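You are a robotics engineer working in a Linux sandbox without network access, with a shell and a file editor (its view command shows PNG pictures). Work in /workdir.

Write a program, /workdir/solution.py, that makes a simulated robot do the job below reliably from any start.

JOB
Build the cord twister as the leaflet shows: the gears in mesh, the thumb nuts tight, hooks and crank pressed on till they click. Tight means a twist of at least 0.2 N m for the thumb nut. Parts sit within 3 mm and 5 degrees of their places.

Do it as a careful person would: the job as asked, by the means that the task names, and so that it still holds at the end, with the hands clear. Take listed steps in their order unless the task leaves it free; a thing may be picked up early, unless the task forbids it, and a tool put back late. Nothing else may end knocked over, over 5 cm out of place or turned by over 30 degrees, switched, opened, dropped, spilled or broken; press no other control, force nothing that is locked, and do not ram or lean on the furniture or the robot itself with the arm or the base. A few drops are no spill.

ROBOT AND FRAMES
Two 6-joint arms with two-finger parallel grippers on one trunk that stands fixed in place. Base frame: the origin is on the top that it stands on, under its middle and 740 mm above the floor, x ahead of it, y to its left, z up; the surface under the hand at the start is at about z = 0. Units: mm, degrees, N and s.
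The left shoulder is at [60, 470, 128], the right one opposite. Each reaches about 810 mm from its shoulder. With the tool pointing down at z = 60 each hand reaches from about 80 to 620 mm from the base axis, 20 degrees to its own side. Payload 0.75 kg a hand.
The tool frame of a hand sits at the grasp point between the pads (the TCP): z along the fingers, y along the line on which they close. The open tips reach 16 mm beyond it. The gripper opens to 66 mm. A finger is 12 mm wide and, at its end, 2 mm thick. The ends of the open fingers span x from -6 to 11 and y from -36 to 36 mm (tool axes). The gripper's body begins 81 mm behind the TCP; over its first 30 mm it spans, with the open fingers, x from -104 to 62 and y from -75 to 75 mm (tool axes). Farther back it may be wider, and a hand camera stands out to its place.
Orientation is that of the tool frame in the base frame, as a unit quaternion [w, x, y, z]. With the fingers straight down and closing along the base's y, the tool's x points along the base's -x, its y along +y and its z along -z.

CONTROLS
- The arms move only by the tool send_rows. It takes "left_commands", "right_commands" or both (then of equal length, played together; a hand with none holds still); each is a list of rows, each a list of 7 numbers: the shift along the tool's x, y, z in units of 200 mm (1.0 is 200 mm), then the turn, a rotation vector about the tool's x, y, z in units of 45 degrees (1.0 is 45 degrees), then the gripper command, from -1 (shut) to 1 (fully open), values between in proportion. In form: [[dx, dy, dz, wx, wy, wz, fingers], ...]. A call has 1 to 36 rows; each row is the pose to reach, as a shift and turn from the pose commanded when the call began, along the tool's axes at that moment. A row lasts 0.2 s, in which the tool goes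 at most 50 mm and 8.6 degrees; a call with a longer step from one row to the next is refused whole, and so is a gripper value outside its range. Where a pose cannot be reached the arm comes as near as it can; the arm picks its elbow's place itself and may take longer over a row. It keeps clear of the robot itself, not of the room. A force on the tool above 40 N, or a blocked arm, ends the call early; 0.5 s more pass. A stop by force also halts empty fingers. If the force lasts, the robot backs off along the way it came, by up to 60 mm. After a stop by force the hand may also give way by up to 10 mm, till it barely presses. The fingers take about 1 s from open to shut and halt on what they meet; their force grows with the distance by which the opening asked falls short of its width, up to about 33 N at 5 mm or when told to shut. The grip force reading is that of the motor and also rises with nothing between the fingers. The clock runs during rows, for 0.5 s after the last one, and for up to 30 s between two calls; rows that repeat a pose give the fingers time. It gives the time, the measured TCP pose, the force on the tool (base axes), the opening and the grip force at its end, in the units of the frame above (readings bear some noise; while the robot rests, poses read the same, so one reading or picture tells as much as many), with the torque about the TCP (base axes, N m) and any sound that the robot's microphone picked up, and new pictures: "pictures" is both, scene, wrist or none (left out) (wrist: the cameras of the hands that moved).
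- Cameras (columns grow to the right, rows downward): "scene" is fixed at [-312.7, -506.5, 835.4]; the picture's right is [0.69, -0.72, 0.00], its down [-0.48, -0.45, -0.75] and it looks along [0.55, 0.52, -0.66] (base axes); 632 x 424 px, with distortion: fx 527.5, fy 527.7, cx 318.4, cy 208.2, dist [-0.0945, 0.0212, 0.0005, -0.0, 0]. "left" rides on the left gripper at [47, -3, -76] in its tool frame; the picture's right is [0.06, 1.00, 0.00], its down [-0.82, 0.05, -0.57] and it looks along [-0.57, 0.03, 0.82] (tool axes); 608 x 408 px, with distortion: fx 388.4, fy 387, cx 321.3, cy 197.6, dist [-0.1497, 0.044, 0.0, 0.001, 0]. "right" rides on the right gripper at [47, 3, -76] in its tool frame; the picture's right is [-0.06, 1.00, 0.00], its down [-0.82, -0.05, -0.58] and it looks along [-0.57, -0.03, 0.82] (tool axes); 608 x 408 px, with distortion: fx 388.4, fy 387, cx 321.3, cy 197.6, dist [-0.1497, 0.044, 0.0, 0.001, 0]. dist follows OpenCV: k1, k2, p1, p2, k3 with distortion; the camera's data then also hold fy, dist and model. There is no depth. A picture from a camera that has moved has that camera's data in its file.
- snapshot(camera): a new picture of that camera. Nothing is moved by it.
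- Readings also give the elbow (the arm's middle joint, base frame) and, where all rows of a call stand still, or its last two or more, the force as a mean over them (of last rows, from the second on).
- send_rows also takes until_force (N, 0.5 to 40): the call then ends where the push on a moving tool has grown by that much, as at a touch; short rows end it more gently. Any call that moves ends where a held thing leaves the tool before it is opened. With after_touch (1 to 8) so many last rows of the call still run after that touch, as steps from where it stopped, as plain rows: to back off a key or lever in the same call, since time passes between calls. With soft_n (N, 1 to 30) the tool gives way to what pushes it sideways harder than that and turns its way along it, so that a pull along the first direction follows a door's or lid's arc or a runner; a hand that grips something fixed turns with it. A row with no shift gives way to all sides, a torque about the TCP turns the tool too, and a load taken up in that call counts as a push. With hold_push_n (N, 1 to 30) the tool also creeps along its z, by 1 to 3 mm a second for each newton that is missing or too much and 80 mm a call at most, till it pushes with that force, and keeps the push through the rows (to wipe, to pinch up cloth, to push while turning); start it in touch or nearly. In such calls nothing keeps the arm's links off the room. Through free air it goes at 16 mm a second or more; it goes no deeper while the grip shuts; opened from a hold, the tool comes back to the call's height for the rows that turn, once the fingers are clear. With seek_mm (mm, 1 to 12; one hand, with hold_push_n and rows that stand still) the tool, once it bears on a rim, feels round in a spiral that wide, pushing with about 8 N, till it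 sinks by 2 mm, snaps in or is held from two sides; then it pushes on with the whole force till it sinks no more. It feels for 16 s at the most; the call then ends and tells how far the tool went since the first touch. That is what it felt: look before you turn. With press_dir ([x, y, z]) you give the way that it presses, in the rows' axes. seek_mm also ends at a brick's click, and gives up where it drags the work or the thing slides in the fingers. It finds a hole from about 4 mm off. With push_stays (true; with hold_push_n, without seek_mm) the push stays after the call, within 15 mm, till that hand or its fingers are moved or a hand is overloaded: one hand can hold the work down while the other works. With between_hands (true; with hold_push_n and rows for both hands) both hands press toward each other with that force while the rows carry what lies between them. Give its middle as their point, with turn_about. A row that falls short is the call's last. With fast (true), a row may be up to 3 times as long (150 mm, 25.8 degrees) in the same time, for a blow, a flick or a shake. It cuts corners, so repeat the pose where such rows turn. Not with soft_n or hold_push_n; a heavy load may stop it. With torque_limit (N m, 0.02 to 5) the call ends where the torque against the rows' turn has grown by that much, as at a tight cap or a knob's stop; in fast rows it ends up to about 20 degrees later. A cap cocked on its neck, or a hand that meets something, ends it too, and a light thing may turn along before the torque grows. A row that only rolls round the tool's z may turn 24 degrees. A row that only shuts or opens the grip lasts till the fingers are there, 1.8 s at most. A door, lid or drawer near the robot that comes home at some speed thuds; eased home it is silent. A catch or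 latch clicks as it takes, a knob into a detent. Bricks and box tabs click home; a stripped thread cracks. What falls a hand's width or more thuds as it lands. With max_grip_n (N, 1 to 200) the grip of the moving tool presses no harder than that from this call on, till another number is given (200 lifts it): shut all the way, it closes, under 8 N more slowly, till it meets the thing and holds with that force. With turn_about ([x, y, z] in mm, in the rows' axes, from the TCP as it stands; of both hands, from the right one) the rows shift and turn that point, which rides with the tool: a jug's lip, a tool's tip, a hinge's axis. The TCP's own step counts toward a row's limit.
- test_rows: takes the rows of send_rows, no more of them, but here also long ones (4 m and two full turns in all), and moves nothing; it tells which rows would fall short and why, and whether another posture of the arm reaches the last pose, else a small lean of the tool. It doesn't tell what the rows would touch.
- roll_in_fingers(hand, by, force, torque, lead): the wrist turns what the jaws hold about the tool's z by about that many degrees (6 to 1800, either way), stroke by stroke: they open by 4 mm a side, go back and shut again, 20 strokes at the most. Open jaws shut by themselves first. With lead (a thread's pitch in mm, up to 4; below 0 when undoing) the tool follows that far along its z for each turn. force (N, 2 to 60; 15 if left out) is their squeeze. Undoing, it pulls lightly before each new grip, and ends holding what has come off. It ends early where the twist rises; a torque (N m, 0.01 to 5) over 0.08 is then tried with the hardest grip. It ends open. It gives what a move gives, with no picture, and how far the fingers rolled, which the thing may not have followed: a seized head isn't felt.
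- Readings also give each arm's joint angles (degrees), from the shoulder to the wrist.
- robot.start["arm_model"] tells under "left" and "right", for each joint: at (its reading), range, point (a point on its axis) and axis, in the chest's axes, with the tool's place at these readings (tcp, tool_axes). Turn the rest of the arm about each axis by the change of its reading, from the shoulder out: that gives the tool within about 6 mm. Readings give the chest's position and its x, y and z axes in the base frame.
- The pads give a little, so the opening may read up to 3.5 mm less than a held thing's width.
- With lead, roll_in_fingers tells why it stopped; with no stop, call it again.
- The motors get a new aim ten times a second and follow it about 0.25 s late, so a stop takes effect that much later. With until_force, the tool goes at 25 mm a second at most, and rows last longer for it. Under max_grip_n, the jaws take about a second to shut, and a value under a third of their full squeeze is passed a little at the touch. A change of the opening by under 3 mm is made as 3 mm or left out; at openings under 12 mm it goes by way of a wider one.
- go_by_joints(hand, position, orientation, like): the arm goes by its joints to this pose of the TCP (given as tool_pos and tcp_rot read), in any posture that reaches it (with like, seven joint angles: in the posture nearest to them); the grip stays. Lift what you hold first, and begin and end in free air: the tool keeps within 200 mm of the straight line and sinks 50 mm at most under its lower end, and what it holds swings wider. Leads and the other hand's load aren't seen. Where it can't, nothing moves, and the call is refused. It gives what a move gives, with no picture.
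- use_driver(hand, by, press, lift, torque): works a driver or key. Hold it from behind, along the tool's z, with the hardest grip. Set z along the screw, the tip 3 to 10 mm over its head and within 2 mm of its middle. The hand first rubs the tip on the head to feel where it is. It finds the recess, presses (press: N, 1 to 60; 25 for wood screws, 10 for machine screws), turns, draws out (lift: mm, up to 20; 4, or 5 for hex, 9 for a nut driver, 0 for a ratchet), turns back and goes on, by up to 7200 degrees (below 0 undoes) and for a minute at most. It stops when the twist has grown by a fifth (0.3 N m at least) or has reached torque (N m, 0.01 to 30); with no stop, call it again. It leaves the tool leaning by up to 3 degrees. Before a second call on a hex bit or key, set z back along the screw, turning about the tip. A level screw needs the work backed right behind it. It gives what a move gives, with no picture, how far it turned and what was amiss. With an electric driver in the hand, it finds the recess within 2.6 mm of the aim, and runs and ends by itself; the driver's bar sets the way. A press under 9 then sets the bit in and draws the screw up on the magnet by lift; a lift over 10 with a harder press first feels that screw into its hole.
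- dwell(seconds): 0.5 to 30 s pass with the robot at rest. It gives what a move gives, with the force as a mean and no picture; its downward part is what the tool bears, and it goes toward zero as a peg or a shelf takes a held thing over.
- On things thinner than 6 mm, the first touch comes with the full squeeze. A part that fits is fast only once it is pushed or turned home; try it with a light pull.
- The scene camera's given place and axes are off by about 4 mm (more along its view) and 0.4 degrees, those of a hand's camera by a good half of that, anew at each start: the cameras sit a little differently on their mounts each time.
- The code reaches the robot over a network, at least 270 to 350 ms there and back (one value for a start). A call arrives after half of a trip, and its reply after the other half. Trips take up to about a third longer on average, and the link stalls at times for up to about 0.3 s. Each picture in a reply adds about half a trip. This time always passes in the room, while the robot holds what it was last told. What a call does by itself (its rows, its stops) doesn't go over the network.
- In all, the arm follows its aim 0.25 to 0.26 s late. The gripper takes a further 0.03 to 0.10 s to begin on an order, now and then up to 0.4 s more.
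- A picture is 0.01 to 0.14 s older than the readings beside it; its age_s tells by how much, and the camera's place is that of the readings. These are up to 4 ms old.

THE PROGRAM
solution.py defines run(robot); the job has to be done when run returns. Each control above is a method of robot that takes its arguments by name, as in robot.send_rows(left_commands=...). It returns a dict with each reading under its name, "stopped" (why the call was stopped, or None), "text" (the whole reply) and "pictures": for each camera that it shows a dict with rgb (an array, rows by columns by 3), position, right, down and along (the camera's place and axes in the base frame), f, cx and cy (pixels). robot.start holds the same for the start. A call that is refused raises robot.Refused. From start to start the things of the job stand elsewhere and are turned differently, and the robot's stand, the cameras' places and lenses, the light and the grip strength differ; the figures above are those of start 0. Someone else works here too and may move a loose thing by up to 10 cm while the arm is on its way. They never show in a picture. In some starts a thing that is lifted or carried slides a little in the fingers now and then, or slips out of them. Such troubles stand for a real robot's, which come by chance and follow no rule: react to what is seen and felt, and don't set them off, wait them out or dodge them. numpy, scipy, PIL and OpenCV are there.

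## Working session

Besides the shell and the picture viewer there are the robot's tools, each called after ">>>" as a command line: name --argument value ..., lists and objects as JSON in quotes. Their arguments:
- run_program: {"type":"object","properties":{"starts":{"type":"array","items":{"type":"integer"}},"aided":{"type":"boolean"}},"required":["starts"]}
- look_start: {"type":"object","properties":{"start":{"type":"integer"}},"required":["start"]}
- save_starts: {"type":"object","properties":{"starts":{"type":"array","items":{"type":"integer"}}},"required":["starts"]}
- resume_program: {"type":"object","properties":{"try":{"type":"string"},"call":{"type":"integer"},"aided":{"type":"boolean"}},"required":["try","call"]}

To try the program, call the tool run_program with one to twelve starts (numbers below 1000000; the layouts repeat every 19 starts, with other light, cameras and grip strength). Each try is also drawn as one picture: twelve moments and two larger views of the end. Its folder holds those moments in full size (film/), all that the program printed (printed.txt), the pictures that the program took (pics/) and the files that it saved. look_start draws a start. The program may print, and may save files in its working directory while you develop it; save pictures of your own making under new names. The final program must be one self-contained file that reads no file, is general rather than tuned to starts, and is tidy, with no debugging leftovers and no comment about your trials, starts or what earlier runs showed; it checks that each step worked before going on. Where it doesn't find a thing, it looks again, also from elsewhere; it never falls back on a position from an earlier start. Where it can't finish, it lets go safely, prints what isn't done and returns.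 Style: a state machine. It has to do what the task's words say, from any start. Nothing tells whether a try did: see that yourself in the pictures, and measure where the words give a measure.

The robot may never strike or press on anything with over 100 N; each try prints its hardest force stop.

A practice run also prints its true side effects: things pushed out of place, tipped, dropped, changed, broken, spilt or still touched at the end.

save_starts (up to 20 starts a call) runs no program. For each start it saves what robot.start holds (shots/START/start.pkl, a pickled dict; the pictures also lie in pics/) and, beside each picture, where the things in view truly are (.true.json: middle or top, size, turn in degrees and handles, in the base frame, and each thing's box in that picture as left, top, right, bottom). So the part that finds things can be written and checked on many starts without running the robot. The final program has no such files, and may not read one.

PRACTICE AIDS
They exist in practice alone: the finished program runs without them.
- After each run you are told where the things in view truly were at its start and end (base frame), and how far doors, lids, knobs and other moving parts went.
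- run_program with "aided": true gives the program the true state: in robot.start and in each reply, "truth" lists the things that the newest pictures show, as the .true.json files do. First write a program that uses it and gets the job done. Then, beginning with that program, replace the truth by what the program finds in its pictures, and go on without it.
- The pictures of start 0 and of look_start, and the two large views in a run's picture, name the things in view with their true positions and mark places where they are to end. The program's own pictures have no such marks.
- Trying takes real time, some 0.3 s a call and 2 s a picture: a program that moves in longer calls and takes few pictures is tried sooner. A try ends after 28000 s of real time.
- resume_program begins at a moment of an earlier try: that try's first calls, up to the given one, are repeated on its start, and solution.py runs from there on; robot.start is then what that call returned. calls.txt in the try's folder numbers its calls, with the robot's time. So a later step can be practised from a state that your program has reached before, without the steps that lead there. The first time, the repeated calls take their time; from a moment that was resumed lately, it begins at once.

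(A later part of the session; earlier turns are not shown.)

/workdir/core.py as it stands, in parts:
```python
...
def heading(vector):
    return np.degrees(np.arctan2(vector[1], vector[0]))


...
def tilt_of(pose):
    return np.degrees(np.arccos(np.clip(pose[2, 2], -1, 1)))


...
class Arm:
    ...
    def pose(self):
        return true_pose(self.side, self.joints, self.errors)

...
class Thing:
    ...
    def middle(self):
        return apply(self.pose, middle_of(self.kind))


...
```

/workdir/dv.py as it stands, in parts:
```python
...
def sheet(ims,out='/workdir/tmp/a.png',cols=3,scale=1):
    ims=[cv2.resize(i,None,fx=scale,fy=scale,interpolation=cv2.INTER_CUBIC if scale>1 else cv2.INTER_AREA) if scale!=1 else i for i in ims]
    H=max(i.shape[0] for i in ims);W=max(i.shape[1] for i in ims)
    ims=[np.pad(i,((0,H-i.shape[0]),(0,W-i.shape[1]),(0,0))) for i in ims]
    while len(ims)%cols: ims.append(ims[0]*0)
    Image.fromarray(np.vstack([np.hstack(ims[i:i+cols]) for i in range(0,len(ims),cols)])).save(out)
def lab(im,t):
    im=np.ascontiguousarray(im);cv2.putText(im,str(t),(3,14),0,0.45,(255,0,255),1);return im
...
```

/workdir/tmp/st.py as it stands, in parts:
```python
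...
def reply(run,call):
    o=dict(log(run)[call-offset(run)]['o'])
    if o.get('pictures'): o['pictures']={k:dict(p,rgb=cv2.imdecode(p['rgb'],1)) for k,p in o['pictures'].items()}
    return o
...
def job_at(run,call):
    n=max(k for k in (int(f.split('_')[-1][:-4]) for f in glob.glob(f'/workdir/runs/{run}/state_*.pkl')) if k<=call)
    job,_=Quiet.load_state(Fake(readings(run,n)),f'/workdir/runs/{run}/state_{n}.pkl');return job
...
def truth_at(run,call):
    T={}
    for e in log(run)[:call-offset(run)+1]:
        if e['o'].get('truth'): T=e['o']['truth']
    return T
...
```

```bash
cd /workdir && sed -n 280,435p src/g_job.py; cat src/f_plan.py
```

```text
        change = step_between(grip_on(part, *self.choice), grip_on(thing, *self.choice))
        tipped = abs(tilt_of(thing.pose) - tilt_of(part.pose)) > (7 if self.direct else 30)
        part.pose = thing.pose
        return norm(change[:3]) < reach + 3 and norm(change[3:]) < 20 and not tipped

    def measure_hold(self):
        """Measure how the part sits in the fingers."""
        shot = self.arm.look()
        if not self.holding:
            raise Trouble(f"the {self.part.kind} has slipped out")
        fit = fit_held(shot, self.part.kind, self.in_hand)
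        self.note("hold", shot, fit, self.in_hand)
        if fit.support > (0.5 if self.part.kind == "hook" else 0.4):
            self.in_hand = inv(shot.tool) @ fit.pose

    def base_marks(self, but=None):
        """The solids by which the base is measured, in its frame, and the parts that may hide them."""
        if self.done > COVER_STEP:
            return [solid for solid in BASE + self.mounted(but) if solid.paint and solid.corners[:, 2].max() > 40], []
        if self.done == COVER_STEP:
            return [Solid(solid.corners, UNDER_GLASS.get(solid.paint, solid.paint),
                          solid.weight * (solid.paint == "green" or solid.corners[:, 2].max() > 22))
                    for solid in BASE + self.mounted(self.built.get(self.step))], []
        return BASE, [solid.moved(self.base) for solid in self.mounted()]

    def measure_base(self, shot, but=None, spread=(1, 1, 0.7, 0.15, 0.15, 0.4)):
        """The base's pose as this picture has it."""
        marks, others = self.base_marks(but)
        if self.in_hand is not None:
            others += [solid.moved(shot.tool @ self.in_hand) for solid in SHAPES[self.part.kind]]
        fit = Fit([shot], marks, self.base, spread, (10, 6, 3, 2), others)
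        if fit.support < 0.7 or norm(fit.step[:2]) > 2.5:
            guess = scan([shot], marks, [self.base @ flat((0, 0, 0), angle) for angle in range(-8, 9, 2)], 14, others)[0]
            other = Fit([shot], marks, guess, (2, 2, 0.7, 0.15, 0.15, 1), (6, 3, 2), others)
            fit = other if other.support > fit.support + 0.03 else fit
        self.note("base", shot, fit, others, marks)
        if fit.support > (0.42 if self.done == COVER_STEP else 0.55) and fit.count > 15:
            return fit.pose
        if self.base_sure:
            return self.base
        self.base_lost = True
        raise Trouble("the base is not where it was")

    def measure_built(self, shot, base, thing):
        """The fit of a part that is built in."""
        others = [solid.moved(base) for solid in self.mounted(thing)]
        turns = np.arange(4) * 90 / TEETH[thing.kind] if thing.kind in TEETH else (0,)
        if thing.kind in ("hook", "crank"):
            turns = [*range(-24, 25, 6), *range(36, 330, 12)]
        rises = range(0, 10, 3) if thing is self.built[self.step] else (0,)
        poses = [base @ thing.pose @ flat(Z * rise, angle) for angle in turns for rise in rises]
        pose = scan([shot], SHAPES[thing.kind], poses, 0.8, others)[0]
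        fit = Fit([shot], SHAPES[thing.kind], pose, (0.4, 0.4, 3, 1, 1, 4), (4, 3, 2), others)
        self.note("built", shot, fit, thing, base)
        return fit

    # States: finding things

    def survey(self):
        """Look over the whole table, from other places each time. The bare base also serves to calibrate the arms."""
        shift, swing = (35 * towards(140 * self.surveys), 20 * (-1) ** self.surveys) if self.surveys else (0, 0)
        self.surveys += 1
        self.part, shots = None, []
        for arm in (self.left, self.right):
            self.use(arm)
            shots += self.view_from(frame(np.add((x, y, 190), shift), hand_turn(yaw + swing)) for x, y, yaw in LOOKOUTS[arm.side])
            if self.base is None:
                fits = [fit for fit in map(find_base, shots) if fit]
                if not fits:
                    raise Trouble("the base is not to be seen")
                self.base = levelled(max(fits, key=lambda fit: fit.count).pose)
            shots += self.view_from(viewpoint(self.base[:3, 3] + Z * 10, distance, yaw + swing, slant)
                                    for distance, yaw, slant in BASE_VIEWS[arm.side])
        if not self.built:
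            sightings = [(shot, inv(shot.tool) @ fit.pose, fit.evidence) for shot, fit in zip(shots, map(find_base, shots))
                         if fit and norm((fit.pose - self.base)[:3, 3]) < 60]
            self.base = calibrate([self.left, self.right], sightings, self.base)
            for shot in shots:
                shot.refresh()
        if self.leaflet is None:
            self.leaflet = find_leaflet(shots, [solid.moved(self.base) for solid in BASE])
        wanted = collections.Counter([step.kind for step in set(STEPS) - set(self.built)] + ["peg board", "roll"])
        self.things = find_things(shots, wanted, self.fixed(), doubt=self.doubt, fallen=self.surveys > 1)
        return self.choose

    def seek(self):
        """Look for a part round the place where it was last."""
        lost, place = self.part, self.part.middle * (1, 1, 0)
        self.things = [thing for thing in self.things if thing is not lost]
        self.ghosts.append(lost)
        self.use(self.left if norm(place - SHOULDER["left"]) < norm(place - SHOULDER["right"]) + 120 else self.right)
        found = find_things(list(self.view_round(place, 300, 3)), {lost.kind: 1}, self.fixed(), self.things, self.doubt,
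                            lambda other: norm(other - place) < 170, fallen=True)
        self.note("found", [(thing.middle, thing.score) for thing in found])
        if not found or self.doubt(found[0]) > 2:
            return self.survey
        self.part = found[0]
        self.things.append(self.part)
        return self.plan

    def seek_base(self):
        self.use(self.left)
        shots, (marks, others) = list(self.view_round(self.base[:3, 3], 330, 3)), self.base_marks()
        places = [self.base[:3, 3], *patches(shots, Look("green", 40, PLATE_TOP, 0.3), [
            np.zeros_like(shot.hidden, bool) for shot in shots])[:2]]
        poses = [flat(place, heading(self.base[:, 0]) + angle) for place in places for angle in range(-42, 43, 3)]
        fit = Fit(shots, marks, scan(shots[:2], marks, poses, 20)[0], (5, 5, 1, 0.2, 0.2, 3))
        self.note("base found", fit.support, step_between(self.base, fit.pose))
        self.base_lost, self.base_sure = False, fit.support > 0.35
        if self.base_sure:
            self.base = levelled(fit.pose)
        return self.recover

    # States: fetching a part

    def choose(self):
        if self.done == len(STEPS):
            return self.finish
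        self.part = None
        if self.step in self.built:
            return self.reach_nut
        parts = [thing for thing in self.things if thing.kind == self.step.kind]
        if not parts:
            raise Trouble(f"no {self.step.kind} is to be seen")
        self.part = min(parts, key=lambda thing: norm(thing.middle - HOME["left"]) + 500 * self.doubt(thing))
        return self.plan

    def plan(self):
        """Choose a grip: one to build the part in with, or else one to move it to where there is such a grip."""
        room = self.room()
        grip = self.final_grip(self.part, room)
        ways = [(*grip, self.left, True)] if grip else []
        for arm in (self.left, self.right) if not grip or grip[0] > 8 else ():
            for cost, choice, opening, in_hand in self.moving_grips(arm, self.part, room)[:3]:
                way = self.staging(arm, in_hand, room)
                if way:
                    ways.append((cost + way[0] + 2, choice, opening, arm, False))
                    break
        if not ways:
            raise Trouble(f"the {self.part.kind} cannot be taken")
        _, self.choice, self.opening, arm, self.direct = min(ways, key=lambda way: way[0])
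        self.use(arm)
        return self.locate

    def locate(self):
        """Look at the part from close by."""
        tool, pitch = grip_on(self.part, *self.choice), self.choice[1]
        yaw = heading(np.cross(tool[:3, 1], Z))
        poses = [shifted(tool, Z * 55)] if -40 < pitch <= 0 and plumb(self.part.pose) else []
        poses += [viewpoint(apply(tool, pad_of(self.part.kind)), distance, yaw + aside, 35 + share * pitch)
                  for aside in (0, 45, -45, 90, -90, 180) for share in (0.4, 0) for distance in (165, 210)]
        self.sighting = next(self.view_from(poses, 5), None)
        if self.sighting is None:
            self.arm.failures.append(tool)
            raise Trouble(f"the {self.part.kind} cannot be looked at")
        if self.relook([self.sighting], 10):

# ---------------------------------------------------------------------------
# Room for the hand: grips and ways that keep clear of everything known
# ---------------------------------------------------------------------------

HOME = {"left": np.array([270.0, 330.0, 0.0]), "right": np.array([270.0, -300.0, 0.0])}
PARKED = {"left": frame((260, 450, 200), DOWN), "right": frame((270, -420, 220), DOWN)}
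FINGER_POINTS = np.array([(x, y, TIP_Z - up) for up in (0, 3, 6, 10, 15, 21, 28, 37, 47, 58)
                          for x in np.linspace(-1.9 - 0.245 * up, 8.1 + 0.21 * up, 4) for y in (0, 1.8 + 0.4 * up)])
BODY_POINTS = np.array([(x, y, -81) for x in np.linspace(-104, 62, 11) for y in np.linspace(-75, 75, 9)]
                       + [(x, y, z) for x in (-104, -20, 62) for y in (-75, 0, 75) for z in (-111,)]
                       + [(x, y, -60) for x in (-26, 26) for y in (-62, -30, 30, 62)]
                       + [point for z in (-160, -230) for point in ring(58, z, 8)])


class Room:
    """A map of heights over the table, widened by a little and by more."""

    CORNER, SIZE = np.array([-250, -800]), (1100, 1700)

    def __init__(self, solids):
        heights = np.zeros(self.SIZE, np.float32)
        for solid in sorted(solids, key=lambda solid: solid.corners[:, 2].max()):
            polygon = cv2.convexHull(np.int32(np.round((solid.corners[:, :2] - self.CORNER)[:, ::-1])))
            cv2.fillConvexPoly(heights, polygon, float(solid.corners[:, 2].max()))
        self.tight = cv2.dilate(heights, np.ones((3, 3)))
        self.loose = cv2.dilate(heights, np.ones((13, 13)))

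    def above(self, points, heights):
        cells = np.clip(np.round(points[:, :2] - self.CORNER).astype(int), 0, np.array(self.SIZE) - 1)
        return (points[:, 2] - heights[cells[:, 0], cells[:, 1]]).min()

    def free(self, thing, margin=14):
        """Whether there is bare table under and round a thing."""
        corners = corners_of(thing.solids)[:, :2] - self.CORNER
        low, high = np.int32(corners.min(0) - margin), np.int32(corners.max(0) + margin)
        mask = np.zeros(high - low, np.uint8)
        polygon = cv2.convexHull(np.int32(corners - low)[:, ::-1].copy())
        cv2.fillConvexPoly(mask, polygon, 1)
        cv2.polylines(mask, [polygon], True, 1, 2 * margin)
        return not self.tight[low[0]:high[0], low[1]:high[1]][mask > 0].any()

    def clearance(self, pose, opening, loosely=False, load=()):
        """How far the hand, and the points of a load, are above what stands under them."""
        fingers = apply(pose, np.vstack([*pair(FINGER_POINTS, opening), *load]))
        return min(self.above(fingers, self.loose if loosely else self.tight),
                   self.above(apply(pose, BODY_POINTS), self.loose) - 4)


def leeway(side, joints, opening):
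    """How far the hand is from where the robot will not let it go."""
    tool, gaps = forward(side, joints), [50.0]
    for middle, radius, low, high in KEEP_OUT:
        if norm(tool[:2, 3] - middle) < radius + 150:
            points = apply(tool, np.vstack([*pair(FINGER_POINTS, opening), BODY_POINTS]))
            points = np.vstack([tool[:3, 3], points])
            outside = np.array([norm(points[:, :2] - middle) - radius, low - points[:, 2], points[:, 2] - high])
            gaps += [outside.max(0).min(), norm(np.maximum(outside[:, 0], 0)) - 16]
    return min(gaps)


def backed(pose, height):
    """The pose lifted by a height; near the robot's feet it is drawn away from them as well."""
    for middle, radius, _, _ in KEEP_OUT:
        if norm(pose[:2, 3] - middle) < radius + 45:
            return shifted(pose, height * np.r_[0.7 * unit(pose[:2, 3] - middle), 1])
    return shifted(pose, Z * height)


def strain(arm, pose, opening):
    """How awkward a pose is for an arm: 0 well inside its ranges, more where it has failed, None outside."""
    joints = arm.solve(pose)
    gap = leeway(arm.side, joints, opening) if within_limits(joints) else -np.inf
    if gap < -5:
        return None
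    spare = np.minimum(joints - JOINT_LOW, JOINT_HIGH - joints)
    misses = [step_between(pose, failure) for failure in arm.failures]
    failures = sum(norm(miss[:3]) < 48 and norm(miss[3:]) < 20 for miss in misses)
    return np.maximum(0, 1 - spare / (20, 10, 25, 40, 20, 25)).sum() + max(0, 8 - gap) / 3 + 3 * max(0, -gap) + 5 * failures


def raised(arm, pose, height):
    """The pose lifted to a height, drawn towards the arm's home as far as it takes to be reached."""
    lifted = shifted(pose, Z * max(0, height - pose[2, 3]))
    inwards = unit((HOME[arm.side] - pose[:3, 3]) * (1, 1, 0))
    return next((shifted(lifted, inwards * way) for way in range(0, 160, 10)
                 if arm.reaches(shifted(lifted, inwards * way))), lifted)


def route(arm, goal, room, load=(), pace=30.0):
    """Joint readings of a way up, across and down to a goal."""
    start, best, best_gap = arm.pose, None, -np.inf
    if norm((goal - start)[:2, 3]) < 25 and norm(step_between(start, goal)[3:]) < 8:
        return arm.line(goal, pace=pace)
    for height, detour in itertools.product((125, 175, 230), ((0, 0), (0.6, 0), (0, 0.6), (0.6, 0.6), (1, 1))):
        ends = [raised(arm, start, height), raised(arm, goal, height)]
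        vias = [shifted(end, (HOME[arm.side] - end[:3, 3]) * (share, share, 0)) for end, share in zip(ends, detour) if share]
        stops = [arm.solve(pose) for pose in (ends[0], *vias, ends[1])]
        if any(joints is None for joints in stops):
            continue
        across = [joints for legs in zip(stops, stops[1:]) for joints in arm.swing(*legs, pace)]
        poses = [true_pose(arm.side, joints, arm.errors) for joints in across]
        gaps = [min(room.clearance(pose, arm.opening, True, load), leeway(arm.side, joints, WIDE), pose[2, 3] - 70)
                for joints, pose in zip(across, poses)]
        gap = min(gaps) - min(12, gaps[0], gaps[-1])
        if gap > best_gap:
            best, best_gap = arm.line(ends[0], start, pace) + across + arm.line(goal, ends[1], pace), gap
        if gap > -1:
            break
    if best is None or best_gap < -12:
        raise OutOfReach(f"there is no clear way for the {arm.side} arm")
    return best


def grip_on(thing, yaw, pitch, rise=0.0, lean=0.0, short=0.0):
    """The tool pose that holds a thing.

    The hand may stop short of a standing one. For a lying one, yaw and short go by its bore, round which the hand may lean.
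    """
    hold, pad, bore = HOLDS[thing.kind], pad_of(thing.kind), heading(thing.pose[:, 2])
    rotation = hand_turn(yaw if plumb(thing.pose) else bore + yaw, pitch)
    dip = -((TIPS - pad) @ rotation.T)[:, 2].min()
    if plumb(thing.pose):
        floor = hold.floor if thing.pose[2, 2] > 0 else corners_of(SHAPES[thing.kind])[:, 2].max() - 1.8
        point = apply(thing.pose, (*hold.point[:2], floor)) + (dip + rise) * Z + short * towards(yaw)
        return frame(point - rotation @ pad, rotation)
    about = frame(apply(thing.pose, hold.point + Z * short), turn(towards(bore) * lean))
    return about @ frame(Z * (rise + min(0, dip + 2 - hold.width / 2)) - rotation @ pad, rotation)


def grip_choices(thing):
    """Ways to take a thing: a cost, and the arguments of grip_on."""
    if plumb(thing.pose):
        slants = [(abs(pitch) / 12, pitch) for pitch in (0, 15, -15, 30, -30, -44)]
        slants.append((6, -40, -6 if thing.kind == "sleeve" else 0, 0, 3))
        slants += [(3, 50), (3, -40)] if tilt_of(thing.pose) > 90 else []
        return [(cost, yaw, *rest) for cost, *rest in slants for yaw in range(0, 360, 15)]
    if thing.kind in TEETH:
        over = tilt_of(thing.pose) - 90
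        return [(5 - pitch / 15 + abs(lean) / 10, yaw, sign * pitch, abs(lean) / 7, lean, np.clip((over + 13 - pitch) / 6, 0, 5))
                for yaw, sign in ((180, 1), (0, -1)) for pitch in (54, 43, 35, 20, 0) for lean in (0, 20, -20) if pitch > over - 25]
    depths = ((0, 0, 0), (1.2, 2.5, 0), (2.5, 3.5, 20), (2.5, 3.5, -20), (3.5, 4, 28), (3.5, 4, -28), (4, 5, 0))
    steep = [(3 + abs(pitch - 50) / 10, 180, pitch + tilt_of(thing.pose) - 90) for pitch in (50, 46, 54)]
    return steep + [(cost + abs(pitch) / 25, yaw, pitch, rise, lean) for yaw in (0, 180)
                    for pitch in (0, 20, -20, 35, -35) for cost, rise, lean in depths]


def on_table(kind, rotation, tilt):
    """The pose next to a rotation in which a part touches the table with its bore at a tilt, and is over the origin."""
    bore = turn(Z * heading(rotation[:, 2])) @ turn(Y * tilt)[:, 2]
    side = unit(np.cross(bore, rotation[:, 0] * (1, 1, kind != "crank")))
    pose = frame(rotation=np.c_[np.cross(side, bore), side, bore])
    lowest = apply(pose, corners_of(SHAPES[kind]))[:, 2].min()
    return shifted(pose, -apply(pose, middle_of(kind)) * (1, 1, 0) - Z * lowest)


def releases(kind, in_hand):
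    """Yield the ways to put a held part down: a cost, its pose when it is let go, and the pose that it falls into."""
    slope = heading(-in_hand[[2, 0], 2])
    for tilt in RESTS.get(kind, (0,)):
        pitch = min(wrap(slope - tilt), wrap(slope + tilt), key=abs)
        miss = pitch - np.clip(pitch, -43, 54)
        rotation = hand_turn(0, pitch - miss) @ in_hand[:3, :3]
        if abs(miss) < (36 if kind in TEETH else 5 if kind == "nut" else 20):
            yield (abs(miss) / 4 + (tilt - min(RESTS.get(kind, (0,)))) / 15,
                   on_table(kind, rotation, tilt_of(rotation) if abs(miss) > 2 else tilt), on_table(kind, rotation, tilt))


def fitness(arm, pose, room, width, lift=45):
    """The cost of having the open hand at a pose and the opening to use there, or None if it cannot be there."""
    cost = strain(arm, pose, width + 14)
    if cost is None or not arm.reaches(backed(pose, lift)):
        return None
    for penalty, spare, loosely, least in ((0, 14, True, 0.4), (1, 14, False, 0.4), (2, 7, False, 0.4), (12, 5, False, -3)):
        if room.clearance(pose, width + spare, loosely) > least:
            return cost + penalty, width + spare
    return None
```

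```bash
cd /workdir && cat src/d_arm.py; cat tmp/st.py; cat src/c_shapes.py
```

```text
# ---------------------------------------------------------------------------
# An arm. Its poses are true poses: readings corrected by a model of its errors that is learnt from the base.
# ---------------------------------------------------------------------------

WIDE, SHUT = 66.0, 0.0
# Six joint offsets, the give of five joints under load (degrees per N m), and the seat of the fingers.
ERRORS_EXPECTED = np.r_[np.zeros(6), 0.05, 0.05, 0.3, 0.1, 0.0, np.zeros(6)]
ERRORS_SPREAD = np.array([1.5, 1, 1, 2, 2, 2.5, 0.06, 0.12, 0.4, 0.3, 0.1, 0.4, 0.3, 0.6, 0.15, 0.15, 0.1])
SIGHTING_NOISE = np.diag([0.2, 0.2, 0.2, 0.06, 0.06, 0.06]) ** 2


class Trouble(Exception):
    """A step did not go as planned."""


class OutOfReach(Trouble):
    """The arm has no way to a pose."""


def weight_torques(side, joints):
    tool, points, axes = chain(side, joints)
    masses = [((points[1] + points[2]) / 2, 0.8), ((points[2] + points[3]) / 2, 0.7), (apply(tool, (-15, 0, -120)), 0.7)]
    torques = np.zeros(6)
    for joint in range(1, 6):
        for place, mass in masses[min(joint - 1, 2):]:
            lever = place - points[joint]
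            torques[joint] += (axes[joint, 1] * lever[0] - axes[joint, 0] * lever[1]) * mass * 9.81e-3
    return torques


def joint_errors(side, joints, errors):
    return errors[:6] + np.r_[0, errors[6:11]] * weight_torques(side, joints)


def true_pose(side, joints, errors):
    return forward(side, joints + joint_errors(side, joints, errors)) @ frame(errors[11:14], turn(errors[14:]))


def camera_of(picture):
    left, _, right = np.linalg.svd(np.array([picture["right"], picture["down"], picture["along"]]).T)
    return frame(picture["position"], left @ right)


def eased(count):
    share = np.arange(1, count + 1) / count
    return share - 0.6 * np.sin(2 * np.pi * share) / (2 * np.pi)


class Arm:
    def __init__(self, robot, side):
        self.robot, self.side = robot, side
        self.errors, self.slack, self.opening = ERRORS_EXPECTED.copy(), np.zeros(6), WIDE
        self.failures, self.clicked = [], False
        self.read(robot.start)
        picture = robot.start["pictures"][side]
        self.mount, self.gains = inv(forward(side, self.joints)) @ camera_of(picture), white_balance(picture)
        fingers = [Solid(corners, "finger") for corners in pair(FINGER, self.gap)]
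        fit = Fit([View(picture, self.mount)], fingers, np.eye(4), (3, 3, 3, 0.25, 0.25, 0.25), (16, 10, 6, 3, 2))
        if fit.support > 0.4:
            self.mount = inv(fit.pose) @ self.mount

    def read(self, reply):
        w, x, y, z = reply[self.side + "_tcp_rot"]
        self.reply, self.gap = reply, reply[self.side + "_finger_gap"]
        self.joints = inverse(self.side, frame(reply[self.side + "_tool_pos"], Rotation.from_quat([x, y, z, w]).as_matrix()))
        self.push, self.twist = reply[self.side + "_ft_force"][2], reply[self.side + "_torque"][2]
        self.clicked |= any(sound in str(reply.get("heard")) for sound in ("snap", "click"))

    @property
    def pose(self):
        return true_pose(self.side, self.joints, self.errors)

    def solve(self, pose):
        """The joint readings at which the tool truly has this pose, or None."""
        joints = inverse(self.side, pose @ inv(frame(self.errors[11:14], turn(self.errors[14:]))))
        return joints - joint_errors(self.side, joints, self.errors) if 16 < joints[2] < 184 else None

    def reaches(self, pose):
        return within_limits(self.solve(pose))

    def look(self):
        if self.side not in (self.reply.get("pictures") or {}):
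            self.reply = dict(self.reply, pictures=self.robot.snapshot(camera=self.side)["pictures"])
        return Shot(self, self.reply["pictures"][self.side])

    def line(self, goal, start=None, pace=25.0):
        """Joint readings along a straight line, about pace mm a row."""
        start = self.pose if start is None else start
        step = step_between(start, goal)
        count = int(np.ceil(max(norm(step[:3]) / pace, norm(step[3:]) / 4.0, 0.5)))
        return [self.solve(nudged(start, step * share)) for share in eased(count)]

    def swing(self, start, goal, pace=25.0):
        """Joint readings along an even turn of all joints."""
        poses = [forward(self.side, start + (goal - start) * share) for share in np.linspace(0, 1, 9)]
        steps = np.array([step_between(*ends) for ends in zip(poses, poses[1:])])
        count = int(np.ceil(8 * max(norm(steps[:, :3]).max() / pace, norm(steps[:, 3:]).max() / (0.17 * pace), 0.1)))
        return [start + (goal - start) * share for share in eased(count)]

    def friction(self, joints):
        """How far each joint rests off its command: by the arm's weight, and to either side of that by friction."""
        load = weight_torques(self.side, joints)[1]
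        return np.array([0, -0.19 * load, -0.3, 0, 0, 0]), np.array([0.33, 0.1 + 0.085 * abs(load), 0.4, 0.07, 0.07, 0.24])

    def follow(self, path, picture=False, pressing=False, **options):
        """Move through joint readings, leading each joint by the slack that its friction takes up.

        With pressing, the way by which the arm stays short of its goal is kept in mind for the next move.
        """
        if any(joints is None for joints in path):
            raise OutOfReach(f"the {self.side} arm is too short")
        wanted, path = path, np.clip(path, JOINT_LOW - 3, JOINT_HIGH + 3)
        if abs(path - wanted).max() > 10 or abs(np.diff([self.joints, *path], axis=0)).max() > 90:
            raise OutOfReach(f"the {self.side} arm cannot bend that way")
        sag, band = self.friction(self.joints)
        last, aims = self.joints, [self.joints + sag + self.slack]
        for joints in (*path, path[-1]):
            sag, band = self.friction(joints)
            moves = abs(joints - last) > 0.03
            self.slack = np.where(moves, np.sign(joints - last) * band, np.clip(self.slack, -band, band))
            last = np.where(moves, joints, last)
            aim = last + sag + self.slack
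            step = step_between(forward(self.side, aims[-1]), forward(self.side, aim))
            aims += list(np.linspace(aims[-1], aim, 2 + int(max(norm(step[:3]) / 46, norm(step[3:]) / 7.8)))[1:])
        poses = [forward(self.side, aim) for aim in aims]
        while len(poses) > 1:
            origin, rows = inv(poses[0]), []
            while len(poses) > 1 and len(rows) < 36 and not (rows and norm(np.array(rows[-1][3:6])) > 3.5):
                poses.pop(0)
                rows.append(self.row(origin @ poses[0]))
            self.send(rows, picture and len(poses) == 1, **options)
            if self.reply["stopped"]:
                self.slack = np.zeros(6)
                raise Trouble(self.reply["stopped"])
            if any("out of reach" in name for name in self.reply):
                self.failures.append(true_pose(self.side, path[-1], self.errors))
                raise OutOfReach(f"the {self.side} arm fell short")
        if pressing:
            self.slack = self.slack + last - self.joints

    def row(self, change):
        return [float(value) for value in (*change[:3, 3] / 200, *turn_of(change) / 45, self.opening / 33 - 1)]

    def send(self, rows, picture=False, **options):
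        if picture:
            options["pictures"] = "wrist"
        self.read(self.robot.send_rows(**{self.side + "_commands": rows}, **options))

    def go(self, goal, pace=25.0, **options):
        self.follow(self.line(goal, pace=pace), **options)

    def relax(self):
        """Stop pressing."""
        self.follow([self.joints])

    def settle(self, goal, within=0.7, tries=4):
        """Correct the tool's place sideways with the wrist alone, whose joints have next to no friction."""
        for _ in range(tries):
            tool, points, axes = chain(self.side, self.joints)
            miss = step_between(self.pose, goal)[[0, 1, 5]]
            if norm(miss[:2]) < within and abs(miss[2]) < within / 2:
                break
            slopes = np.c_[np.radians(np.cross(axes[3:], tool[:3, 3] - points[3:]))[:, :2], axes[3:, 2]].T
            self.follow([self.joints + np.r_[0, 0, 0, np.clip(np.linalg.lstsq(slopes, miss, rcond=0.02)[0], -2, 2)]])

    def roll(self, angle, step=23.0, picture=False, **options):
        """Turn the last joint alone."""
        turns = np.linspace(0, angle, 2 + int(abs(angle) / step))[1:]
        rest = self.row(np.eye(4))
        self.send([[*rest[:5], float(part) / 45, rest[6]] for part in (*turns, turns[-1])], picture, **options)
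        self.slack[5] = np.sign(angle) * self.friction(self.joints)[1][5]
        if self.reply["stopped"]:
            self.slack = np.zeros(6)

    def grip(self, opening, picture=False, **options):
        self.opening = opening
        self.send([self.row(np.eye(4))] * 2, picture, **options)


class Shot(View):
    """A hand camera's picture, with the arm's state at that moment."""

    def __init__(self, arm, picture):
        self.arm, self.joints, self.tool = arm, arm.joints, arm.pose
        fingers = [apply(self.tool, side) for side in pair(FINGER_SHADOW, arm.gap)]
        super().__init__(picture, self.tool @ arm.mount, fingers, arm.gains)

    def refresh(self):
        self.tool = true_pose(self.arm.side, self.joints, self.arm.errors)
        self.camera = self.tool @ self.arm.mount


def calibrate(arms, sightings, base):
    """Fit the arms' errors and the base's place to sightings (shot, fit) of the base; returns the base's pose."""
    size = len(ERRORS_SPREAD)
    expected = np.r_[np.tile(ERRORS_EXPECTED, len(arms)), base[:2, 3], heading(base[:, 0])]
    spread = np.r_[np.tile(ERRORS_SPREAD, len(arms)), 50, 50, 10]
    seen = []
    for shot, base_in_tool, evidence in sightings:
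        noise = np.linalg.inv(evidence + 1e-3 * np.eye(6)) + SIGHTING_NOISE
        seen.append((arms.index(shot.arm), shot.joints, base_in_tool, np.linalg.cholesky(np.linalg.inv(noise)).T))

    def misses(values):
        back, found = inv(flat((*values[-3:-1], 0), values[-1])), []
        for index, joints, base_in_tool, scale in seen:
            miss = back @ true_pose(arms[index].side, joints, values[index * size:][:size]) @ base_in_tool
            found.append(scale @ np.r_[miss[:3, 3], turn_of(miss)])
        return np.array(found)

    values = expected.copy()
    for attempt in range(6):
        now = misses(values)
        trust = 1 / np.sqrt(1 + (norm(now)[:, None] / (3 + 300 / 5 ** attempt)) ** 2)
        slopes = np.array([((misses(values + 0.01 * step) - now) * trust).ravel() for step in np.diag(spread)]).T / 0.01
        pull = slopes.T @ (now * trust).ravel() + (values - expected) / spread
        values = values - spread * np.linalg.solve(slopes.T @ slopes + np.eye(len(values)), pull)
    for index, arm in enumerate(arms):
        arm.errors = values[index * size:][:size]
    return flat((*values[-3:-1], 0), values[-1])
"""offline access to a dev run's states: job,L = job_at(run, call)"""
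import sys;sys.path.insert(0,'/workdir');sys.path.insert(0,'/workdir/tmp')
from dv import *
import re,os
exec(open('/workdir/dev/devhead.py').read())
_L={}
def log(run):
    if run not in _L:
        _L.clear();_L[run]=rawlog(run)
    return _L[run]
def offset(run): return int(open(f'/workdir/runs/{run}/notes.txt').readline().split()[0])
def reply(run,call):
    o=dict(log(run)[call-offset(run)]['o'])
    if o.get('pictures'): o['pictures']={k:dict(p,rgb=cv2.imdecode(p['rgb'],1)) for k,p in o['pictures'].items()}
    return o
def readings(run,call):
    while 'left_tool_pos' not in log(run)[call-offset(run)]['o']: call-=1
    return reply(run,call)
class Quiet(Dev):
    notes=[]
    def note(s,*w): Quiet.notes.append(w)
def job_at(run,call):
    n=max(k for k in (int(f.split('_')[-1][:-4]) for f in glob.glob(f'/workdir/runs/{run}/state_*.pkl')) if k<=call)
    job,_=Quiet.load_state(Fake(readings(run,n)),f'/workdir/runs/{run}/state_{n}.pkl');return job
def shot_at(job,run,call,side=None):
    arm=getattr(job,side) if side else job.arm;arm.read(dict(readings(run,call),pictures=reply(run,call)['pictures']));return arm.look()
def lines(run,pat): return [(int(l.split()[0]),l.strip()) for l in open(f'/workdir/runs/{run}/notes.txt') if re.search(pat,l) and l[0].isdigit()]
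def truth_at(run,call):
    T={}
    for e in log(run)[:call-offset(run)+1]:
        if e['o'].get('truth'): T=e['o']['truth']
    return T
def runs(pat): return [r[14:] for r in sorted(glob.glob('/workdir/runs/'+pat))]

# ---------------------------------------------------------------------------
# Shapes of the kit and of the hand. A part's origin is the middle of its bore's mouth, z runs up the bore.
# ---------------------------------------------------------------------------

PLATE_TOP, WASHER_TOP, PIN_TOP, POST_TOP = 11.0, 13.0, 23.0, 57.3
COVER_FOOT, COVER_TOP, THREAD_TOP, SHAFT_TOP = 36.0, 41.0, 47.0, 55.0
CATCH_TOP, CATCH_FOOT = 47.0, 46.0
MIDDLE_PIN, CRANK_PIN = (25.0, 0.0), (-35.3, 0.0)
SMALL_PINS = [tuple(MIDDLE_PIN + 45.3 * towards(angle)[:2]) for angle in (0, 120, -120)]
POSTS = [(-87.7, 0.0), (57.7, 51.9), (57.7, -51.9)]
TEETH = {"middle gear": 24, "crank gear": 24, "small gear": 12}
PAD_X, TIP_Z = 2.8, 16.2


def gear(paint, teeth, root, tip, hub, shaft):
    middle = (root + tip) / 2
    tooth = [(radius, side * width, z) for radius, width in ((root - 0.5, 1.8), (middle, 1.6), (tip, 0.7))
             for side in (-1, 1) for z in (0.2, 6.4)] + [(root - 0.5, 0, 7.8), (tip - 0.6, 0, 7.6)]
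    solids = [Solid(apply(flat((0, 0, 0), k * 360 / teeth), tooth), paint) for k in range(teeth)]
    solids.append(drum(paint, (root, 0.2), (root, 7.6)))
    solids.append(drum("steel" if paint == "white" else paint, (hub, 8), (hub, 21), (hub - 0.8, 21.8)))
    if shaft:
        solids.append(drum("steel", (4.7, 22), (4.7, 31.5), weight=0.4))
        solids.append(drum("steel", (3.5, 32), (3.5, 40.3), (2.2, 42)))
    return solids


def wire(path):
    """A bent steel wire in the plane y = 0, through points (x, z)."""
    bead = 1.2 * unit(np.array([(x, y, z) for x in (-1, 0, 1) for y in (-1, 0, 1) for z in (-1, 0, 1) if x or y or z]))
    return [Solid(np.vstack([bead + (x, 0, z) for x, z in ends]), "wire", weight=0.5) for ends in zip(path, path[1:])]


HOOK_CREASES = [(3.75, 0, -90, -90), (8, 0, -90, 0), (8, 15.3, 0, 45), (5, 18.4, 45, 90)]
HOOK_BODY = [drum("steel", (8, 0), (8, 15.3), (5, 18.4), creases=HOOK_CREASES)] + wire([(0, 18.4), (0, 23.6)])
HOOK_LOOP = wire([(0, 23.6)] + [(0, 32.8) + 7.75 * towards(angle)[:2] for angle in np.linspace(-48, 183, 9)])
SHAPES = {
    "middle gear": gear("white", 24, 27.1, 32.0, 11.9, False),
    "crank gear": gear("red", 24, 27.1, 32.0, 11.9, True),
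    "small gear": gear("yellow", 12, 12.0, 17.0, 9.9, True),
    "sleeve": [drum("black", (8, 0.2), (8, 24.8), creases=[(3.5, 24.8, 90, 90), (8, 24.8, 0, 90)])],
    "cover": [block("glass", (-127, 63), (-66, 66), (0, 5), hides=False), drum("black", (9.9, 5), (9.9, 24), (9, 25))],
    "nut": [drum("yellow", (12.7, 4.1), (12.7, 13), creases=[(3.3, 13, 90, 90), (12.7, 13, 0, 90), (12.7, 4.1, -90, 0)]),
            drum("yellow", (6.95, 0), (6.95, 4.1), creases=[(3.3, 0, -90, -90), (6.95, 0, -90, 0), (6.95, 4.1, -90, 0)])],
    "hook": HOOK_BODY + HOOK_LOOP,
    "crank": [drum("black", (9, 0), (9, 17.2)), block("black", (-8.6, 37.3), (-6.5, 6.5), (17.2, 22.2)),
              drum("red", (5.7, 22.2), (7.8, 24.3), (7.8, 44), (5.7, 46.1), at=(29.9, 0))],
    "peg board": [block("wood", (-100, 100), (-30, 30), (0, 8)), drum("wood", (4, 8), (4, 25), at=(79, 20.5))]
    + [drum("wood", (3.2, 8), (3.2, 20), at=(x, -7.5)) for x in (-77.5, -26, 25.5, 77.5)],
    "roll": [drum("wood", (18, 0), (18, 76), (6, 85)), drum("wood", (5, 85), (5, 97))],
}
# The plate is made of tiles, since the lens bends long edges.
PLATE_RIM, BASE = np.array([104.7, 69.7, np.inf]), []
for x, y in itertools.product((-105, -52.5, 0, 52.5), (-70, -23.3, 23.3)):
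    tile = block("green", (x, x + 52.5), (y, y + 46.7), (0, PLATE_TOP - 1.4), weight=0)
    tile.corners = np.clip(tile.corners, -PLATE_RIM, PLATE_RIM)
    top = np.clip(tile.corners[1::2] + 1.4 * Z, 1.4 - PLATE_RIM, PLATE_RIM - 1.4)
    BASE += [tile, Solid([*tile.corners[1::2], *top], "green")]
for pin in [MIDDLE_PIN, CRANK_PIN, *SMALL_PINS]:
    BASE.append(drum("yellow", (8, PLATE_TOP), (8, WASHER_TOP), at=pin))
    BASE.append(drum("steel", (2.8, WASHER_TOP), (2.8, PIN_TOP - 1), (1.8, PIN_TOP), at=pin, weight=0.3))
for post in POSTS:
    BASE.append(drum(None, (3, PLATE_TOP), (3, 43), at=post))
    BASE.append(drum("steel", (3, 43), (3, POST_TOP - 1.2), (2, POST_TOP - 0.2), at=post, weight=0.5))

# The leaflet's origin is the middle of its foot; it leans back along x, and two green prints give it away.
LEAFLET_FACE = frame(rotation=turn(Y * 30))
LEAFLET = [block(None, (x - 5, x + 5), (y - 8, y + 113), (0, min(265, 8 + 1.73 * (x + 6))))
           for x in range(0, 176, 6) for y in range(-210, 210, 105)]
LEAFLET_PRINTS = [np.array([(-73, 16), (-176, 16), (-176, 85), (-73, 85)]), np.array([(83, 40), (-9, 18), (-32, 60), (60, 82)])]
ROBOT = [drum(None, (52, 0), (52, 50)), drum(None, (36, 0), (36, 400))]
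for shoulder in SHOULDER.values():
    ROBOT += [Solid([(shoulder[0] + x, shoulder[1] + side * y, z) for side in (-1, 1) for z in (0, 8)
                     for x, y in ((115, 43), (54, 102), (-39, 102), (-210, 50))]), drum(None, (70, 0), (70, 170), at=shoulder)]
# Round its feet the robot keeps its hands out of these discs: middle, radius, lower and upper face.
KEEP_OUT = [(SHOULDER["left"][:2], 117, 36, 86), (SHOULDER["right"][:2], 117, 36, 86), (np.zeros(2), 58, 36, 62)]

FINGER = np.array([(-1.9, 0, TIP_Z), (8.1, 0, TIP_Z), (8.1, 1.75, TIP_Z), (-16, 2.35, -41.3), (20.1, 25, -41.3),
                   (-16, 25, -41.3)])
FINGER_SHADOW = np.array([(-2.6, -0.6, TIP_Z + 0.5), (8.8, -0.6, TIP_Z + 0.5), (8.8, 2.6, TIP_Z + 0.5),
                          (-24, 2.6, -70), (21.5, 26, -41.3), (24, 34, -55), (-24, 70, -70), (4, 70, -25)])


def pair(points, gap):
    """The same points on both fingers, in the tool frame."""
    one = points + (0, gap / 2, 0)
    return [one, one * (1, -1, 1)]


# Where a part is held: its width there, the height in it that the fingertips stay above when it stands, and the
# point of it that is taken when it lies.
Hold = collections.namedtuple("Hold", "width floor point")
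HOLDS = {
    "middle gear": Hold(24, 10.0, (0, 0, 16)), "crank gear": Hold(24, 10.0, (0, 0, 16)),
    "small gear": Hold(20, 10.0, (0, 0, 16)), "sleeve": Hold(16, 12.0, (0, 0, 16)), "cover": Hold(20, 7.0, (0, 0, 12)),
    "nut": Hold(26, 2.6, (0, 0, 8.5)), "hook": Hold(16, 3.0, (0, 0, 8.5)), "crank": Hold(16, 25.0, (29.9, 0, 35)),
}
# The tilts of its bore at which a part comes to rest, if that is not only upright.
RESTS = {"crank gear": (0, 131), "small gear": (0, 112), "sleeve": (0, 90), "nut": (0, 90, 180),
         "hook": (90,), "crank": (90,)}
TIPS = np.array([(-1.9, 0, TIP_Z), (8.1, 0, TIP_Z)])


def pad_of(kind):
    return np.array([0.0 if kind == "nut" else PAD_X, 0, 12.5])
```

```bash
cd /workdir && ls runs/038_start80 | grep -v -E "^n[0-9]+|state_" ; ls runs/038_start80/film; cat dv.py | head -60
```

```text
calls.txt
film
film.png
log.pkl
notes.txt
pics
printed.txt
sigs.txt
solution.py
00_0s.png
01_66s.png
02_129s.png
03_224s.png
04_358s.png
05_549s.png
06_843s.png
07_1100s.png
08_1364s.png
09_1593s.png
10_1969s.png
11_2356s.png
import sys,pickle,json,glob,time
sys.path.insert(0,'/workdir')
from core import *
import core
from PIL import Image
np.set_printoptions(suppress=True,linewidth=200,precision=2)
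def given(p):
    R=np.array([p['right'],p['down'],p['along']]).T;u,_,v=np.linalg.svd(R);return frame(p['position'],u@v)
def tool(o,h):
    q=o[h+'_tcp_rot'];return frame(o[h+'_tool_pos'],Rotation.from_quat([*q[1:],q[0]]).as_matrix())
def rawlog(run):
    f=open(f'/workdir/runs/{run}/log.pkl','rb');L=pickle.load(f)
    if isinstance(L,list): return L
    L=[L]
    try:
        while 1: L.append(pickle.load(f))
    except Exception: return L
def load(run,upto=None):
    L=rawlog(run)[:upto]
    for e in L:
        for p in (e['o'].get('pictures') or {}).values():
            if p['rgb'].ndim<3: p['rgb']=cv2.imdecode(p['rgb'],1)
    return L
def sheet(ims,out='/workdir/tmp/a.png',cols=3,scale=1):
    ims=[cv2.resize(i,None,fx=scale,fy=scale,interpolation=cv2.INTER_CUBIC if scale>1 else cv2.INTER_AREA) if scale!=1 else i for i in ims]
    H=max(i.shape[0] for i in ims);W=max(i.shape[1] for i in ims)
    ims=[np.pad(i,((0,H-i.shape[0]),(0,W-i.shape[1]),(0,0))) for i in ims]
    while len(ims)%cols: ims.append(ims[0]*0)
    Image.fromarray(np.vstack([np.hstack(ims[i:i+cols]) for i in range(0,len(ims),cols)])).save(out)
def lab(im,t):
    im=np.ascontiguousarray(im);cv2.putText(im,str(t),(3,14),0,0.45,(255,0,255),1);return im
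def overlay(v,solids,pose,others=(),crop=None,scale=2,text='',gain=1):
    im=np.clip(v.image*gain,0,255).astype(np.uint8);im=cv2.resize(im,None,fx=scale,fy=scale,interpolation=cv2.INTER_CUBIC if scale>1 else cv2.INTER_AREA)
    P,n,pa,w=outline(v,solids,pose,others);uv=v.pixels(apply(pose,P))
    for u in uv: cv2.circle(im,tuple(np.int32(((u+0.5)*scale-0.5)*16)),8,(0,255,255),-1,cv2.LINE_AA,4)
    if crop:
        c=v.pixels(apply(pose,np.vstack([s.corners for s in solids])));c=(c.min(0)+c.max(0))/2*scale;k=int(crop*scale/2)
        im=np.pad(im,((k,k),(k,k),(0,0)));c=np.clip(np.int32(c),0,[im.shape[1]-2*k,im.shape[0]-2*k]);im=im[c[1]:c[1]+2*k,c[0]:c[0]+2*k]
    return lab(im[::-1,::-1].copy(),text)
from scipy.spatial import cKDTree
def shapefit(items,build,g,gprior,reaches=(6,4,3,2,2),verbose=True):
    """items: [views, guess, spread, extra]; build(g,extra)->solids"""
    g=np.array(g,float);g0=g.copy();gp=np.array(gprior,float);poses=[it[1] for it in items]
    for k,reach in enumerate(reaches):
        S=np.diag(1/gp**2);b=(g-g0)/gp**2;rs=[];fits=[]
        for it in items:
            f=Fit(it[0],build(g,it[3]),it[1],it[2],reaches=(20,12,8,5,3,2) if len(it)<5 else it[4]);fits.append(f)
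            A=[];B=[];r=[]
            for v in it[0]:
                P,n,pa,w=outline(v,build(g,it[3]),f.pose);uv=v.pixels(apply(f.pose,P));off,ok=find_edges(v,uv,n,pa,reach);P,n,uv,off=P[ok],n[ok],uv[ok],off[ok]
                A.append(np.array([((v.pixels(apply(f.pose@frame(e[:3],turn(e[3:])),P))-uv)*n).sum(1)/0.01 for e in np.eye(6)*0.01]).T);r.append(-off);Bs=[]
                for e in np.eye(len(g))*0.05:
                    P2,n2,_,_=outline(v,build(g+e,it[3]),f.pose);u2=v.pixels(apply(f.pose,P2));d,j=cKDTree(u2).query(uv)
                    Bs.append(np.where((d<1)&((n2[j]*n).sum(1)>0.97),((u2[j]-uv)*n).sum(1),0)/0.05)
                B.append(np.array(Bs).T)
            A,B,r=np.vstack(A),np.vstack(B),np.concatenate(r);w=1/(1+(r/max(reach/3,.6))**2);rs.append(r);A=A*w[:,None];B=B*w[:,None];r=r*w
            Pi=np.diag(1/np.array(it[2],float)**2);Hi=np.linalg.inv(A.T@A+Pi);S+=B.T@B-B.T@A@Hi@A.T@B;b+=B.T@r-B.T@A@Hi@(A.T@r+Pi@f.step)
        g=g-np.linalg.solve(S,b)
    if verbose: print(g,'+-',np.sqrt(np.diag(np.linalg.inv(S))),'med',np.median(abs(np.concatenate(rs))).round(2),'support',np.array([f.support for f in fits]))
    return g,fits
```

View /workdir/runs/038_start80/film/11_2356s.png

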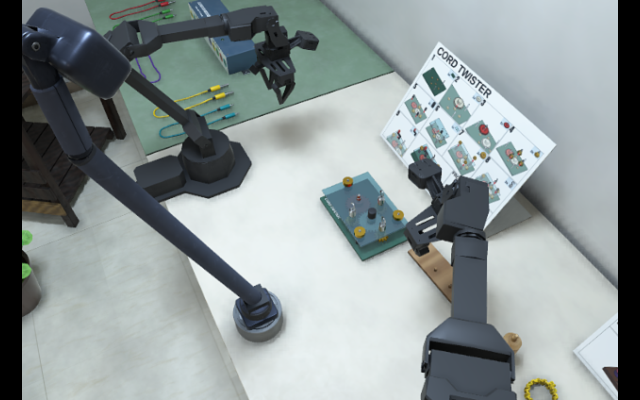

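```bash
cd /workdir && cat > tmp/q1.py <<'E'
from st import *
run='038_start80'
j=job_at(run,829)
print([(t.kind,t.middle.round(1),round(tilt_of(t.pose)),round(heading(t.pose[:,2])),t.pose[:3,0].round(2)) for t in j.things])
for c in range(786,913):
    T=truth_at(run,c)
for t in T: print(t if 'crank' in str(t) and 'gear' not in str(t) else '',end='')
ims=[]
for c in range(781,791):
    o=reply(run,c)
    for k,p in (o.get('pictures') or {}).items(): ims.append(lab(p['rgb'][::-1,::-1].copy(),c))
sheet(ims[:6],cols=3,scale=0.8)
E
PYTHONPATH=$PYTHONPATH:.:tmp python3 tmp/q1.py
```

```text
[('peg board', array([ 406.5, -101.8,   10.9]), 0, -52, array([ 0.06, -1.  , -0.01])), ('roll', array([ 401.6, -305.5,   47. ]), 0, -134, array([1., 0., 0.])), ('crank', array([ 435.4, -173.4,   14.5]), 88, -97, array([-0.99,  0.12,  0.04]))]
```

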